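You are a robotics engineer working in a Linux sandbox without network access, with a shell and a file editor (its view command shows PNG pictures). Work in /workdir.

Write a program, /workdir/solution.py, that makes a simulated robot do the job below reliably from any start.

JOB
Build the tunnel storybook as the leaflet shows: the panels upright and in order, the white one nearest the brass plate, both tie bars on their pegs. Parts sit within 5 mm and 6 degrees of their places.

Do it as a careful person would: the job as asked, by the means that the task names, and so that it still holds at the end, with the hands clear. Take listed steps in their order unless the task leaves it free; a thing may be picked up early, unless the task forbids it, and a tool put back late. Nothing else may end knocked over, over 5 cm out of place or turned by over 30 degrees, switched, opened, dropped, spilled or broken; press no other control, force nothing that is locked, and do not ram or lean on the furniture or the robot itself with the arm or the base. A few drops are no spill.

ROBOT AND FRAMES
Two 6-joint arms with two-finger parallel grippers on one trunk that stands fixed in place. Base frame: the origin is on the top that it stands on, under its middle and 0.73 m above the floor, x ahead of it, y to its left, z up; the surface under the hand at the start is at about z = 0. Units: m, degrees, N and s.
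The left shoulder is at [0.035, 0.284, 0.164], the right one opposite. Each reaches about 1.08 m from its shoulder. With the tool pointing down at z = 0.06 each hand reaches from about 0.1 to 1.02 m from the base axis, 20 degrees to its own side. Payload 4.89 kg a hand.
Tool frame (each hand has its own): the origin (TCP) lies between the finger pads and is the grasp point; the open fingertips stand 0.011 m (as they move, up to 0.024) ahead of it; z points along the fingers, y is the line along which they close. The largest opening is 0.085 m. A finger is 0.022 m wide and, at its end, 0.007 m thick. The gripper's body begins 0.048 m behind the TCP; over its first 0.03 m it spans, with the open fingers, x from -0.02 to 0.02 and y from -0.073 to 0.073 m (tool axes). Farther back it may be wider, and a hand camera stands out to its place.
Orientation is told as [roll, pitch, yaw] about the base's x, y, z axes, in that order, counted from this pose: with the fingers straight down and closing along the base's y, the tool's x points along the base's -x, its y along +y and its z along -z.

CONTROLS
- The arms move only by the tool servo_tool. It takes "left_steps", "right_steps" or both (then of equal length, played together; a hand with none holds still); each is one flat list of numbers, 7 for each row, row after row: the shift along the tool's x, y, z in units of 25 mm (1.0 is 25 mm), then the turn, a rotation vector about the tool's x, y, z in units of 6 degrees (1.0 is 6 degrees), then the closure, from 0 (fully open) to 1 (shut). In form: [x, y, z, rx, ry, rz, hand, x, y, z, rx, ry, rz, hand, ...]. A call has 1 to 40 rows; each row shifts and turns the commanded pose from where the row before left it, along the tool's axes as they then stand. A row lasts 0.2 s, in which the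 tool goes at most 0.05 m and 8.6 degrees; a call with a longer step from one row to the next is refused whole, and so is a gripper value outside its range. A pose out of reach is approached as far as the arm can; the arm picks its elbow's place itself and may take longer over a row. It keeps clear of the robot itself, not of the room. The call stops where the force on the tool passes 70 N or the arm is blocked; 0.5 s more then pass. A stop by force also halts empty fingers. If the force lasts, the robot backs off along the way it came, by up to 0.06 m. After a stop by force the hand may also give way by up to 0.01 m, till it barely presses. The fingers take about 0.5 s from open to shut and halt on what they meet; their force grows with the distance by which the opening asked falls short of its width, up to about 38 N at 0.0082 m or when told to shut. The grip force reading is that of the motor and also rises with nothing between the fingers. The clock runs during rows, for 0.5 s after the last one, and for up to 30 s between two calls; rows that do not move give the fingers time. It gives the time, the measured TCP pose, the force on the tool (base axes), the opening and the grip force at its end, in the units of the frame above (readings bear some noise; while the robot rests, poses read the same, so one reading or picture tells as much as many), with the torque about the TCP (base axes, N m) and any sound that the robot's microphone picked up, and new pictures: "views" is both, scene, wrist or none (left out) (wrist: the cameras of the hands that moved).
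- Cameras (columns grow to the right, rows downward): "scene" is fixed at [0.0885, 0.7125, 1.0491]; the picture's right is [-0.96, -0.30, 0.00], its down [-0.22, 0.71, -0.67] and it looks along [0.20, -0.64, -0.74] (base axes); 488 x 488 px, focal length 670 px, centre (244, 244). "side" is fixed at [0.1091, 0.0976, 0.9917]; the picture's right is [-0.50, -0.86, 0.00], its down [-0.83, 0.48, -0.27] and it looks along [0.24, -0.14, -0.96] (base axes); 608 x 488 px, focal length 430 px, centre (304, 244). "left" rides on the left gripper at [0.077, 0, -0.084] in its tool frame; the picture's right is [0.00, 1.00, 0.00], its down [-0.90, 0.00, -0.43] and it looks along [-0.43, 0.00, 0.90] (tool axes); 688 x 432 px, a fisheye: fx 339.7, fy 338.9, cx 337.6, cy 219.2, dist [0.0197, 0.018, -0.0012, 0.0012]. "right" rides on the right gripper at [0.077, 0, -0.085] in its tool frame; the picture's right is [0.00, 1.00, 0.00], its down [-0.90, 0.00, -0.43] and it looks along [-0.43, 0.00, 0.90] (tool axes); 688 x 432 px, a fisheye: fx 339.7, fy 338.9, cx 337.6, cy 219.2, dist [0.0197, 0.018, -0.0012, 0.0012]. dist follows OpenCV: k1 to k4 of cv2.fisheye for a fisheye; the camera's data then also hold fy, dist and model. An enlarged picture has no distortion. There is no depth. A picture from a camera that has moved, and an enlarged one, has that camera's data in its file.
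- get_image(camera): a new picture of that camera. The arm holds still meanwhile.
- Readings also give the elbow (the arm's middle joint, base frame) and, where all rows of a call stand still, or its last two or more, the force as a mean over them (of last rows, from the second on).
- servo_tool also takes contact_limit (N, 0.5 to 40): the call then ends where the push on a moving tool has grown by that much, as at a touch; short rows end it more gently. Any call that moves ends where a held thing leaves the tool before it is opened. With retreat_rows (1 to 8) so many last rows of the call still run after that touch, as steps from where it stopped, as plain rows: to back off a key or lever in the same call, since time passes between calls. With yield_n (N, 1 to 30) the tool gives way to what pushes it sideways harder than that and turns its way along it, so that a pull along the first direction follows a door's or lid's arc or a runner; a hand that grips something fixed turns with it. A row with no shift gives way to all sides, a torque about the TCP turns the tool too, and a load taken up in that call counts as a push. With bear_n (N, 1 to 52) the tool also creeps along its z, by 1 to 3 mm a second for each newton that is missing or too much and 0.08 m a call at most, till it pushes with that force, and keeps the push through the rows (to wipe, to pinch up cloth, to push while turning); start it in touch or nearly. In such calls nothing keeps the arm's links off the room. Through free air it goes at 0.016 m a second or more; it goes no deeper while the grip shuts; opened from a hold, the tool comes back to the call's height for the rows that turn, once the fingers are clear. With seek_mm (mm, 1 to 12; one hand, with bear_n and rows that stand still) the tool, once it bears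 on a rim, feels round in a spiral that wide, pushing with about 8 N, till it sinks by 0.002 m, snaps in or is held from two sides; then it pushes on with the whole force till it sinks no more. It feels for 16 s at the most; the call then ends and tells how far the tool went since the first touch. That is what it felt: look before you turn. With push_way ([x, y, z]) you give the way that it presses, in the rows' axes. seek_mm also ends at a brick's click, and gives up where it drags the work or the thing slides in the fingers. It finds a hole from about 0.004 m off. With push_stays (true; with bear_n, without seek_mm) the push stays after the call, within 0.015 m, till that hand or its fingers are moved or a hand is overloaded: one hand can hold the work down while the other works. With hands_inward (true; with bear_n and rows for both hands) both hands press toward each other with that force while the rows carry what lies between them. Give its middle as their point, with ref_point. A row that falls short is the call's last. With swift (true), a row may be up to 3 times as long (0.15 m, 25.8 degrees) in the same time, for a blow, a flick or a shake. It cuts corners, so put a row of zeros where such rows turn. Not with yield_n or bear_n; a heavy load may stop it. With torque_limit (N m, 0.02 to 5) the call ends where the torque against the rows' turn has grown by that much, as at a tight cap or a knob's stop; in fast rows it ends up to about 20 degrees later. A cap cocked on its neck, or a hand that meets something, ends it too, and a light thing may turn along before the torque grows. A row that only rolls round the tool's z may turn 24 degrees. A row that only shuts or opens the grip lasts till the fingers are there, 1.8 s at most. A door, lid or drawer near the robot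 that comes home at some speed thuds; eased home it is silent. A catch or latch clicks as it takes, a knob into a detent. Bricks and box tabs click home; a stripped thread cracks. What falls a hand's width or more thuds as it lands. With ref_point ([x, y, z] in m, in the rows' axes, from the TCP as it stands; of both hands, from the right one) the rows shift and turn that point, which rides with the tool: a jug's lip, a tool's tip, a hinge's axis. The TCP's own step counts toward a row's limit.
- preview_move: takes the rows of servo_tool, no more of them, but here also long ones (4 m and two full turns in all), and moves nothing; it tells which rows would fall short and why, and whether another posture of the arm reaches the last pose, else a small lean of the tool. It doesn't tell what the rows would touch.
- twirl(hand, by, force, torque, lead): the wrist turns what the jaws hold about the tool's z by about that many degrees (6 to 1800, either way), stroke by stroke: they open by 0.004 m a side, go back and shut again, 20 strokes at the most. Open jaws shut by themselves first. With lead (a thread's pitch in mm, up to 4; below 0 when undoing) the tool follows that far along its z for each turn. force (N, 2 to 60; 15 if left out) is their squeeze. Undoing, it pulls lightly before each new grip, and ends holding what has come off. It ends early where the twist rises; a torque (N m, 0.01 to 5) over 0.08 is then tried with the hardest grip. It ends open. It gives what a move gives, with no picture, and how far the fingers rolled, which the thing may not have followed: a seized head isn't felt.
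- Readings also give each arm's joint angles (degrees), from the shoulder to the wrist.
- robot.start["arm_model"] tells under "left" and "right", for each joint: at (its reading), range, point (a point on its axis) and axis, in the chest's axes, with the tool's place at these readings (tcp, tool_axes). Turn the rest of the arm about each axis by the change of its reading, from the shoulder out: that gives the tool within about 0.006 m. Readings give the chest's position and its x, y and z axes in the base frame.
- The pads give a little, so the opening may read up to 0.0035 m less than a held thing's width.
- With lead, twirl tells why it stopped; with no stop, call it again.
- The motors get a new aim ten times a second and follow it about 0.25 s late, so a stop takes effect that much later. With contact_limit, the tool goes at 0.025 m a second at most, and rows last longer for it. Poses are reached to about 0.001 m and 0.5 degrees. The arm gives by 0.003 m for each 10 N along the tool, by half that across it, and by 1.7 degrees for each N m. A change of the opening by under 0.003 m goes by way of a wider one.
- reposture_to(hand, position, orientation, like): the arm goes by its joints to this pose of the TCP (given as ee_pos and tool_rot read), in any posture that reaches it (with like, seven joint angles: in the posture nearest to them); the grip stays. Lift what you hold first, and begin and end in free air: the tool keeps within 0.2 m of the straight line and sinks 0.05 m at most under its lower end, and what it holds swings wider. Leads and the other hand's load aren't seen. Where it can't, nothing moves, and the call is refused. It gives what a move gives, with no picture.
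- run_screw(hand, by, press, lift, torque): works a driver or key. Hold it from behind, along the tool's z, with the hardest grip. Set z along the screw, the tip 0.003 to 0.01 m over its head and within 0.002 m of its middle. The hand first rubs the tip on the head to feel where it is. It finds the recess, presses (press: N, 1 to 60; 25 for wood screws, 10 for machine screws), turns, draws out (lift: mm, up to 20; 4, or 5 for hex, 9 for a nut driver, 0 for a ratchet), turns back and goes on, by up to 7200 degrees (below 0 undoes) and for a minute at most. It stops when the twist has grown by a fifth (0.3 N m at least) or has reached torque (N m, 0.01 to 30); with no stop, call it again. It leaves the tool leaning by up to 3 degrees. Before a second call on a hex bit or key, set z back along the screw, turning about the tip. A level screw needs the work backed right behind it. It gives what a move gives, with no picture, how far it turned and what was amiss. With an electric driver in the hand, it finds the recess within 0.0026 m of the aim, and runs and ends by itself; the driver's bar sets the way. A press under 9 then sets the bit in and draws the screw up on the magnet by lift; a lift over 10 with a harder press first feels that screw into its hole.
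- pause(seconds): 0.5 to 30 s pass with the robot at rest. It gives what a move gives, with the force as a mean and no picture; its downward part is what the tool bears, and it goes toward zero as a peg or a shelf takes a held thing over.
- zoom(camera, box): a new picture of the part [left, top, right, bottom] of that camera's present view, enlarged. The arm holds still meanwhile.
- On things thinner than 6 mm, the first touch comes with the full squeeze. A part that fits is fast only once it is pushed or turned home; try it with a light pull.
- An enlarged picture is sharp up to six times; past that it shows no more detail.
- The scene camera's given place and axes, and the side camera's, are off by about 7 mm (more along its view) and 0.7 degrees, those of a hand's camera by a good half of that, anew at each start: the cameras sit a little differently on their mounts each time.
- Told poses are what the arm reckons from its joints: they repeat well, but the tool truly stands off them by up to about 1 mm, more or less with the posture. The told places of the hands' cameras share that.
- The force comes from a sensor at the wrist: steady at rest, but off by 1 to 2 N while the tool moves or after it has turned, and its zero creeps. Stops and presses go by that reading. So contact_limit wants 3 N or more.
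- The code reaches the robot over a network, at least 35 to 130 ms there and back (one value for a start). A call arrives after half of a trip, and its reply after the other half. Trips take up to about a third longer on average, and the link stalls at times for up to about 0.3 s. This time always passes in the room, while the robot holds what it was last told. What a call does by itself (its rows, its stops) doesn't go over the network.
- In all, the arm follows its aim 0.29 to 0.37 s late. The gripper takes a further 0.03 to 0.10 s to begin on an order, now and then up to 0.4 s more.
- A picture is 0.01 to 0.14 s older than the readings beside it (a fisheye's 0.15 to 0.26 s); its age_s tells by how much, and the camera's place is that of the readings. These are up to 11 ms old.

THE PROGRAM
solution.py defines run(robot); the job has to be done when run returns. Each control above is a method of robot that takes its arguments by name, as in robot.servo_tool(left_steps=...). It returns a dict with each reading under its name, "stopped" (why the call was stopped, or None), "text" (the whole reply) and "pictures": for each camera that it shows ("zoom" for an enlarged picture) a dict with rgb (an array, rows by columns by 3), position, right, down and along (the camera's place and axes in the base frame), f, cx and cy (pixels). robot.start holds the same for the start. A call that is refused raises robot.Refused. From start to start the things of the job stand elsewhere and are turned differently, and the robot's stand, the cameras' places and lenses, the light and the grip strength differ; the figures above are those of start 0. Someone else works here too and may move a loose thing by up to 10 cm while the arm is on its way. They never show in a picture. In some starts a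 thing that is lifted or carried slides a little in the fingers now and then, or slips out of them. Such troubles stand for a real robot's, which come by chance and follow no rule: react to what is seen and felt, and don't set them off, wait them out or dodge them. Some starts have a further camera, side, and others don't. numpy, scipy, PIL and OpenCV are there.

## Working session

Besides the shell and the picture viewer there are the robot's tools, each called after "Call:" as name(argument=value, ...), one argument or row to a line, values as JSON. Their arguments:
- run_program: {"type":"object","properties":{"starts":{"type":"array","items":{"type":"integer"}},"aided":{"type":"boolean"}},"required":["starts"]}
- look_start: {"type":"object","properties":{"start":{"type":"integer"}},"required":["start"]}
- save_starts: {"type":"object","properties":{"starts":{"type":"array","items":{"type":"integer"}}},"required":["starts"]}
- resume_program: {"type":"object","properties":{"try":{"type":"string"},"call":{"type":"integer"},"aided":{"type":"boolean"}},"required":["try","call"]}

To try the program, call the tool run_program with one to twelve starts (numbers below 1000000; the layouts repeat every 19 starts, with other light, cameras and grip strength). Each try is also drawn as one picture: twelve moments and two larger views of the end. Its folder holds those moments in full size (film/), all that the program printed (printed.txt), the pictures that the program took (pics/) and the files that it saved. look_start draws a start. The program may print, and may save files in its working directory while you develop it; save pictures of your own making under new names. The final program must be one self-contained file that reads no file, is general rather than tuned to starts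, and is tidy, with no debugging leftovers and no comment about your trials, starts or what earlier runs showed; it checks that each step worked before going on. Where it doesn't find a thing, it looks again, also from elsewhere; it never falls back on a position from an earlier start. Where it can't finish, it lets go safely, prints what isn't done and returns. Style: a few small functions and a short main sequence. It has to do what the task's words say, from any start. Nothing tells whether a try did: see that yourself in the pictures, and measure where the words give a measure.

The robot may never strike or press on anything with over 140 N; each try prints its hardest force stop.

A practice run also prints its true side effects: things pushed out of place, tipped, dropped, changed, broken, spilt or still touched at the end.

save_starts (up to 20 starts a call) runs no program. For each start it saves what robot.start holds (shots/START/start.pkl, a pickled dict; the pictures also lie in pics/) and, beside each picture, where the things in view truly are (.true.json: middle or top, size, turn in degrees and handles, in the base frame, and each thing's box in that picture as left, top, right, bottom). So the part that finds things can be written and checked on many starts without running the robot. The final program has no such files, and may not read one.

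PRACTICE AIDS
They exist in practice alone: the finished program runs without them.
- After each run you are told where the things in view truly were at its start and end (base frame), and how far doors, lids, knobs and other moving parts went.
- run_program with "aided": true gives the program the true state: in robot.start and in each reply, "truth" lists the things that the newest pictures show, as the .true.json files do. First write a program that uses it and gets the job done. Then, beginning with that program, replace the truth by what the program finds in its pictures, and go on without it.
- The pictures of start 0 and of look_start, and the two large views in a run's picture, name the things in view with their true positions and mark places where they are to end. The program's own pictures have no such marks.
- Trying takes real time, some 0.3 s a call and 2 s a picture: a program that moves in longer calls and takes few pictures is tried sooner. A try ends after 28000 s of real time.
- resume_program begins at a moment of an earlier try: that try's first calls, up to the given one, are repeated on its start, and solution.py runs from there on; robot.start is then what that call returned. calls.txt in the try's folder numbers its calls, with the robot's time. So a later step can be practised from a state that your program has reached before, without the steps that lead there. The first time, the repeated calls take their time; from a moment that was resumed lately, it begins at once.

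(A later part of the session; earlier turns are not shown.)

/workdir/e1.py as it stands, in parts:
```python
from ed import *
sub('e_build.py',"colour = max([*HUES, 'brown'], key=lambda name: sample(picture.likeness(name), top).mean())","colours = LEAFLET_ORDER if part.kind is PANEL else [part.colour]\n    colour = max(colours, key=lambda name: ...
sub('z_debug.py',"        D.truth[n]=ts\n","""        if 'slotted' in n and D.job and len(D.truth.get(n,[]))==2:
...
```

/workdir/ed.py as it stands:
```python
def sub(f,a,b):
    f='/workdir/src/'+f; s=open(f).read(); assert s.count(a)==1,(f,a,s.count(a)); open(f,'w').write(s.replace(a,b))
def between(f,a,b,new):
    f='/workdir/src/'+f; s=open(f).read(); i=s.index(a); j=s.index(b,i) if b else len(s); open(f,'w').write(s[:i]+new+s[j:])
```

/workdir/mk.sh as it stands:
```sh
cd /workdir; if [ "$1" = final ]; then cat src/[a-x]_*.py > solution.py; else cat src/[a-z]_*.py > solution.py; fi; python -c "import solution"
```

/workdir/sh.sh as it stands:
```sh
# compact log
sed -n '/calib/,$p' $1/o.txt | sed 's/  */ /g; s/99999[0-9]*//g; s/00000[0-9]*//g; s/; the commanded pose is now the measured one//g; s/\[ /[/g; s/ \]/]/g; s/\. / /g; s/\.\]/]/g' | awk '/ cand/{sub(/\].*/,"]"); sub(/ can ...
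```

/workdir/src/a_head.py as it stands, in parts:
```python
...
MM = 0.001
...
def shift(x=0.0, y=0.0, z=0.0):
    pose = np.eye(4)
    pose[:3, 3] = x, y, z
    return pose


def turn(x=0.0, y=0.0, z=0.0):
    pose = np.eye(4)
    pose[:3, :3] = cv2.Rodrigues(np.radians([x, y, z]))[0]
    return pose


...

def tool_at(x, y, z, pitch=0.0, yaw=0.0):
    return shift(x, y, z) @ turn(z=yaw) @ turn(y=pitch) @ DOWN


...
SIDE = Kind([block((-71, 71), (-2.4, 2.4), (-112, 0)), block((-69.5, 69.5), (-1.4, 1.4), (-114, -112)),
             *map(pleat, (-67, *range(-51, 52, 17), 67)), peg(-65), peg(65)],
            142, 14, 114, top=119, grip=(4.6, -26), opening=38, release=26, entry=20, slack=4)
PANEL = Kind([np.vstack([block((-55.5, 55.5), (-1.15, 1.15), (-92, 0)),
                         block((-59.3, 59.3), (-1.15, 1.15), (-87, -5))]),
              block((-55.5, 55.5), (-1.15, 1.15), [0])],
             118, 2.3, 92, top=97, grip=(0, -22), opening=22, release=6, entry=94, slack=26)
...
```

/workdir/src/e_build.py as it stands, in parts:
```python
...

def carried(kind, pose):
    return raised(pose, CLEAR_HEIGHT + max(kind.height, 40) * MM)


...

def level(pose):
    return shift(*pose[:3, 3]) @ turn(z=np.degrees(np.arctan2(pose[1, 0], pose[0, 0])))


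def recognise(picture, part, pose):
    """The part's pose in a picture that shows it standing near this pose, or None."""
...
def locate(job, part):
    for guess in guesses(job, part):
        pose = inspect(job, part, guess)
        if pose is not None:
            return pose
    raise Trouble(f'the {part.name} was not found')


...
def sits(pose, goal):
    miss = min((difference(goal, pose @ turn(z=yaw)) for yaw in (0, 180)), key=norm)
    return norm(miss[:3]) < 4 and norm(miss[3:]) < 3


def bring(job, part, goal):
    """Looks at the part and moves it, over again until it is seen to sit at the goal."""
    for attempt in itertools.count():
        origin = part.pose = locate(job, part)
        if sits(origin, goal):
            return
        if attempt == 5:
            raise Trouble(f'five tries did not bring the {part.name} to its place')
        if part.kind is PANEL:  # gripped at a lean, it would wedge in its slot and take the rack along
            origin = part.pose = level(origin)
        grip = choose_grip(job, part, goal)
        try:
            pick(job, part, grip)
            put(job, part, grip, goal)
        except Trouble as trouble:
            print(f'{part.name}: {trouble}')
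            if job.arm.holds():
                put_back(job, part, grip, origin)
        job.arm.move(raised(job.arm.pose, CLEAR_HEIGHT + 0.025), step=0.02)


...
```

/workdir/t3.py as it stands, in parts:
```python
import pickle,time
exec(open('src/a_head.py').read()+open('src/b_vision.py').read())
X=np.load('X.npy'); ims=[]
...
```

View /workdir/pics/b.png

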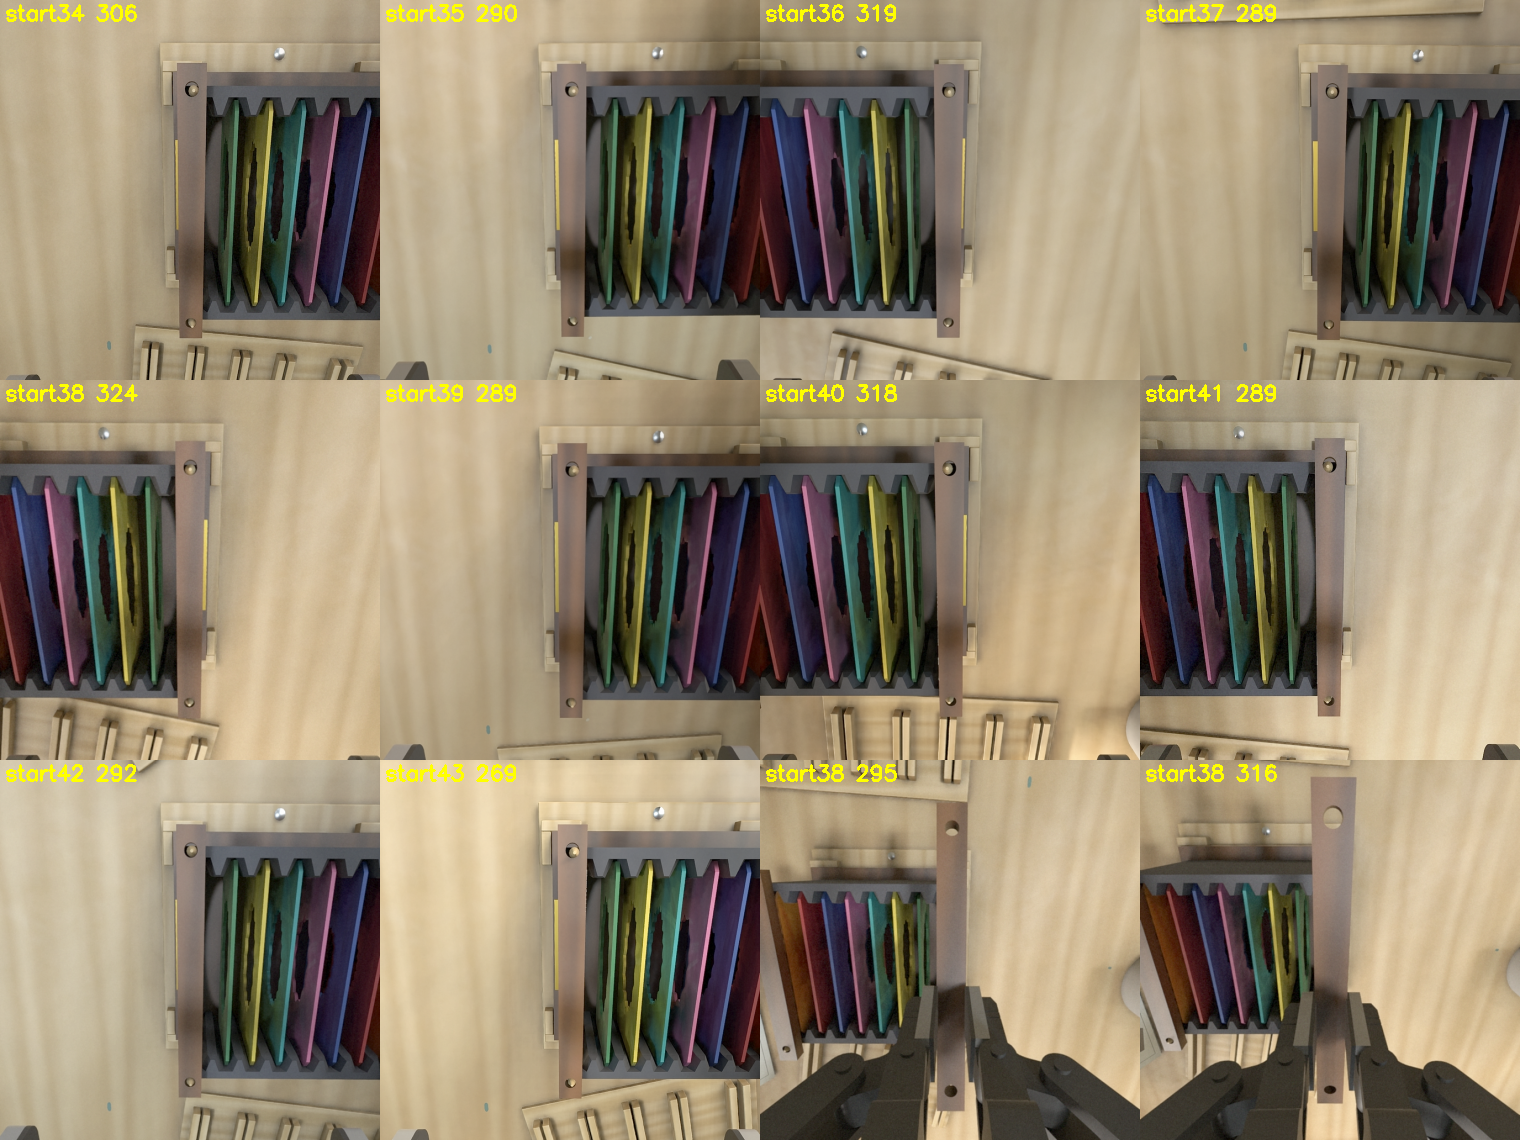

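```bash
cd /workdir; grep -B3 -A3 "left the tool" runs/0{1[0-9],24}_*/o.txt | grep -v "rough\|fine\|cand\| ! " | sed 's/  */ /g; s/; the commanded.*//; s/runs.//; s/.o.txt//' | cut -c1-170 | head -60; grep -h SLID runs/0{16,17,24}_*/o.txt | sed 's/  */ /g; s/99999[0-9]*//g; s/00000[0-9]*//g' | tr '\n' ';' | cut -c1-3500
```

```text
016_start17- seen 155 [-0.6 -0.3 -0. 0.3 0. ]
016_start17- grip [ 0. 0. -1.]
016_start17: STOP 160 stopped in row 8 (left hand): the held thing left the tool
016_start17- SLID 160 [ -0.3 2.9 -103.2 -0.2 -1. ] w 0.0 z 0.202
016_start17- seen 164 [-0.7 -0.2 0. 0.2 1. ]
--
016_start7- seen 157 [-0.1 -0. 0. 0.2 0. ]
016_start7- grip [-0. -0. 1.]
016_start7: STOP 162 stopped in row 9 (left hand): the held thing left the tool
016_start7- SLID 162 [ -1.5 3.4 -140.5 -0.3 -2. ] w 0.0 z 0.239
016_start7- seen 166 [ 0.1 -0.2 0.1 0.3 2. ]
--
017_start18- seen 155 [ 0.5 -1.5 -0. -0.4 0. ]
017_start18- grip [-0. -0. 1.]
017_start18: STOP 160 stopped in row 9 (left hand): the held thing left the tool
017_start18- SLID 160 [ -0.4 51.1 -163.7 0.2 -90. ] w 0.0 z 0.234
--
017_start9- seen 237 [-0.2 0.7 0.1 0.3 0. ]
017_start9- grip [ 0. 0. -1.]
017_start9: STOP 243 stopped in row 10 (left hand): the held thing left the tool
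017_start9- SOUND 243 heard: thud
017_start9- SLID 243 [ 103.8 -139.9 -69.4 27.6 -0. ] w 0.0 z 0.221
--
024_start22- seen 73 [-0.3 1.3 -0.1 0.1 3. ]
024_start22- grip [ 0. 0. -1.]
024_start22- SLID 77 [ 0.4 0.2 -1.7 -0.2 -3. ] w 14.0 z 0.117
024_start22: STOP 78 stopped in row 9 (left hand): the held thing left the tool
024_start22- SLID 78 [ 5.8 -27.6 -162.8 -0.2 -83. ] w 0.0 z 0.241
--
024_start28- seen 139 [-0.4 -0.5 0. 0.1 0. ]
024_start28- grip [ 0. 0. -1.]
024_start28: STOP 144 stopped in row 7 (left hand): the held thing left the tool
024_start28- SLID 144 [ -0.2 2. -98.9 -0.1 -0. ] w 0.0 z 0.198
024_start28- seen 148 [-0.6 -0.5 0. 0.2 0. ]
--
024_start30- seen 123 [ 0.2 0. -0. -0.4 0. ]
024_start30- grip [ 0. 0. -1.]
024_start30: STOP 128 stopped in row 8 (left hand): the held thing left the tool
024_start30- SLID 128 [ -0.1 1.9 -107.6 0.5 -0. ] w 0.0 z 0.207
024_start30- seen 132 [ 0.4 0.1 -0. -0.3 0. ]
 SLID 59 [ 1.4 0.6 -0.3 -0.1 -3. ] w 14.0 z 0.117; SLID 77 [ 1.9 0.1 0.4 0.3 -3. ] w 14.0 z 0.117; SLID 41 [-0.6 0.2 -1. -0.3 -3. ] w 14.0 z 0.118; SLID 42 [ 0.2 0.6 -15. -0.3 -3. ] w 14.0 z 0.278; SLID 60 [ 0.6 0.3 -1.4 0.3 -3. ] w 14.0 z 0.277; SLID 61 [-0.4 0.5 -1. 0.1 -0. ] w 14.0 z 0.277; SLID 111 [-1. 0.1 -5.8 -0.1 -0. ] w 2.0 z 0.259; SLID 143 [-1.3 0.1 -3.9 -0.1 -0. ] w 2.0 z 0.259; SLID 229 [-0.6 0.5 6.7 -0.2 -6. ] w 14.0 z 0.151; SLID 59 [ 1.1 0.3 -1.4 0.3 -3. ] w 14.0 z 0.117; SLID 77 [ 1. 0.7 -0.3 -0. -3. ] w 14.0 z 0.117; SLID 79 [ 0.2 -0.5 -1.2 0.2 -0. ] w 14.0 z 0.277; SLID 128 [-0.4 -0.1 -6.4 -0.3 -1. ] w 2.0 z 0.259; SLID 160 [ -0.3 2.9 -103.2 -0.2 -1. ] w 0.0 z 0.202; SLID 59 [ 1.6 0.4 -1.4 0.3 -3. ] w 14.0 z 0.117; SLID 64 [ 1.3 -0.3 -0.4 0.1 -0. ] w 14.0 z 0.167; SLID 77 [ 0.6 0.2 -1.5 -0. -3. ] w 14.0 z 0.117; SLID 95 [ 0. -0.2 -1.5 0.5 -3. ]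 w 14.1 z 0.117; SLID 97 [-0.8 0.4 -1.2 -0.1 -0. ] w 14.1 z 0.277; SLID 162 [ -1.5 3.4 -140.5 -0.3 -2. ] w 0.0 z 0.239; SLID 59 [ 0.1 -0. -1.3 0.2 -3. ] w 14.0 z 0.117; SLID 62 [-0.4 -0.3 -0.3 -0. -0. ] w 14.0 z 0.277; SLID 79 [-0.7 -0.3 -6.6 -0. -0. ] w 14.0 z 0.277; SLID 209 [ 0.1 -0.3 -4.3 -0. -0. ] w 2.0 z 0.259; SLID 223 [50.4 41.5 0.5 5.7 -0. ] w 0.0 z 0.026; SLID 235 [ -91. 260.7 -126.3 5.1 -0. ] w 0.0 z 0.152; SLID 244 [ -93.5 260.8 -126.1 5.2 -0. ] w 0.0 z 0.152; SLID 253 [ -91.7 262.3 -126.2 4.8 -0. ] w 0.0 z 0.152; SLID 262 [ -92.6 261.5 -126.4 5.1 -0. ] w 0.0 z 0.152; SLID 59 [ 1.6 0.8 -0. 0.5 -3. ] w 14.0 z 0.117; SLID 61 [ 1.6 -0.2 -1.1 0.1 -0. ] w 14.0 z 0.277; SLID 77 [ 1.2 0.1 -0.1 -0.3 -3. ] w 14.0 z 0.117; SLID 82 [ 0.4 0.5 -0.8 0.2 -0. ] w 14.0 z 0.166; SLID 129 [ 0.4 0.4 -3.7 0.2 -0. ] w 2.0 z 0.259; SLID 59 [ 1.6 -0.4 -0.1 -0.4 -3. ] w 14.0 z 0.117; SLID 67 [ 0.7 0.3 -0.2 -0. -0. ] w 14.0 z 0.124; SLID 79 [ 1.6 0.4 -0.1 0. -3. ] w 14.0 z 0.118; SLID 82 [ 0.5 0.2 -6.1 -0. -0. ] w 14.1 z 0.166; SLID 135 [-0.5 0.4 -5.6 -0.2 -1. ] w 2.0 z 0.259; SLID 170 [-0.9 0.6 -5.8 -0.2 -2. ] w 2.0 z 0.134; SLID 60 [ 0.2 0. -1.2 -0.5 -3. ] w 13.8 z 0.277; SLID 61 [ 0.8 0.9 -1. 0.2 -0. ] w 13.8 z 0.277; SLID 210 [ 0.6 0.4 -1.3 0.2 -3. ] w 1.9 z 0.259; SLID 59 [ 2.2 0.2 -0. 0.4 -3. ] w 14.1 z 0.117; SLID 64 [ 1.1 -0. -0.8 -0.3 -0. ] w 14.1 z 0.166; SLID 77 [ 1.4 -0.4 0.8 0.5 -3. ] w 14.1 z 0.118; SLID 79 [ 1.1 0.1 -6.1 -0.3 -1. ] w 14.1 z 0.278; SLID 42 [-0.3 -0.2 1.1 0.1 -3. ] w 14.0 z 0.221; SLID 60 [-1.1 0.4 -0.6 -0.3 -3. ] w 14.0 z 0.277; SLID 61 [-0.4 -0.2 -0.9 0.3 -0. ] w 14.0 z 0.277; SLID 77 [-1.2 -0.2 0.2 0.2 -3. ] w 14.0 z 0.119; SLID 160 [ -0.4 51.1 -163.7 0.2 -90. ] w 0.0 z 0.234; SLID 59 [-0.5 0.8 -0.5 -0.1 -3. ] w 14.1 z 0.117; SLID 61 [ 0.7 -0.3 -7.2 0.2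 -0. ] w 14.1 z 0.277; SLID 83 [-0.3 0.4 -4.3 -0.1 -0. ] w 14.1 z 0.130; SLID 209 [-1.7 0.1 -2.8 -0. -3. ] w 1.9 z 0.260; SLID 59 [-1.5 0.3 -0.8 0.3 -3. ] w 14.0 z 0.117; SLID 61 [-1.3 -0. -7.6 -0.1 -0. ] w 14.0 z 0.277; SLID 243 [ 103.8 -139.9 -69.4 27.6 -0. ] w 0.0 z 0.221; SLID 273 [ -0.4 -0.3 0.5 0.3 -180. ] w 14.0 z 0.027; SLID 59 [-0.7 -0.9 -1.3 0.3 -4. ] w 14.0 z 0.117; SLID 64 [-1.4 -0.5 -1.8 -0.3 -0. ] w 14.0 z 0.167; SLID 77 [ 0.4 0.2 -1.7 -0.2 -3. ] w 14.0 z 0.117; SLID 78 [ 5.8 -27.6 -162.8 -0.2 -83. ] w 0.0 z 0.241; SLID 41 [ 1.2 1.1 0. 0.5 -3. ] w 14.3 z 0.026; SLID 59 [ 1.1 0.7 -1.5 0.3 -3. ] w 14.0 z 0.117; SLID 61 [ 0.1 -0.1 -1.2 0.2 -0. ] w 14.0 z 0.277; SLID 77 [ 1.4 1.1 -0. 0.3 -3. ] w 14.0 z 0.118; SLID 80 [ 0.8 -0.1 -0. 0.2 -0. ] w 14.0 z 0.278; SLID 41 [ 1. -0.8 -1.1 0.1 -3. ] w 14.0 z 0.1
```

```bash
cd /workdir; python - <<'E'
from ed import *
sub('e_build.py','''        origin = part.pose = locate(job, part)
        if sits(origin, goal):
            return
''','''        part.pose = locate(job, part)
        if sits(part.pose, goal):
            return
''')
sub('e_build.py','''        if part.kind is PANEL:  # gripped at a lean, it would wedge in its slot and take the rack along
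            origin = part.pose = level(origin)
''','''        origin = part.pose = upright(part)
''')
sub('e_build.py','''def carried(kind, pose):
''','''def upright(part):
    """The part's pose when stood straight; drawn out at a lean, it would wedge in its slot and lift the rack."""
    pivot = shift(z=-SIDE.height * MM if part.kind is SIDE else 0)  # of a thin panel only the top is seen well
    return level(part.pose @ pivot) @ inv(pivot)


def carried(kind, pose):
''')
sub('e_build.py','''def level(pose):
    return shift(*pose[:3, 3]) @ turn(z=np.degrees(np.arctan2(pose[1, 0], pose[0, 0])))


''','')
sub('a_head.py','''def tool_at(''','''def level(pose):
    return shift(*pose[:3, 3]) @ turn(z=np.degrees(np.arctan2(pose[1, 0], pose[0, 0])))


def tool_at(''')
E
sh mk.sh
```

```text
(no output)
```

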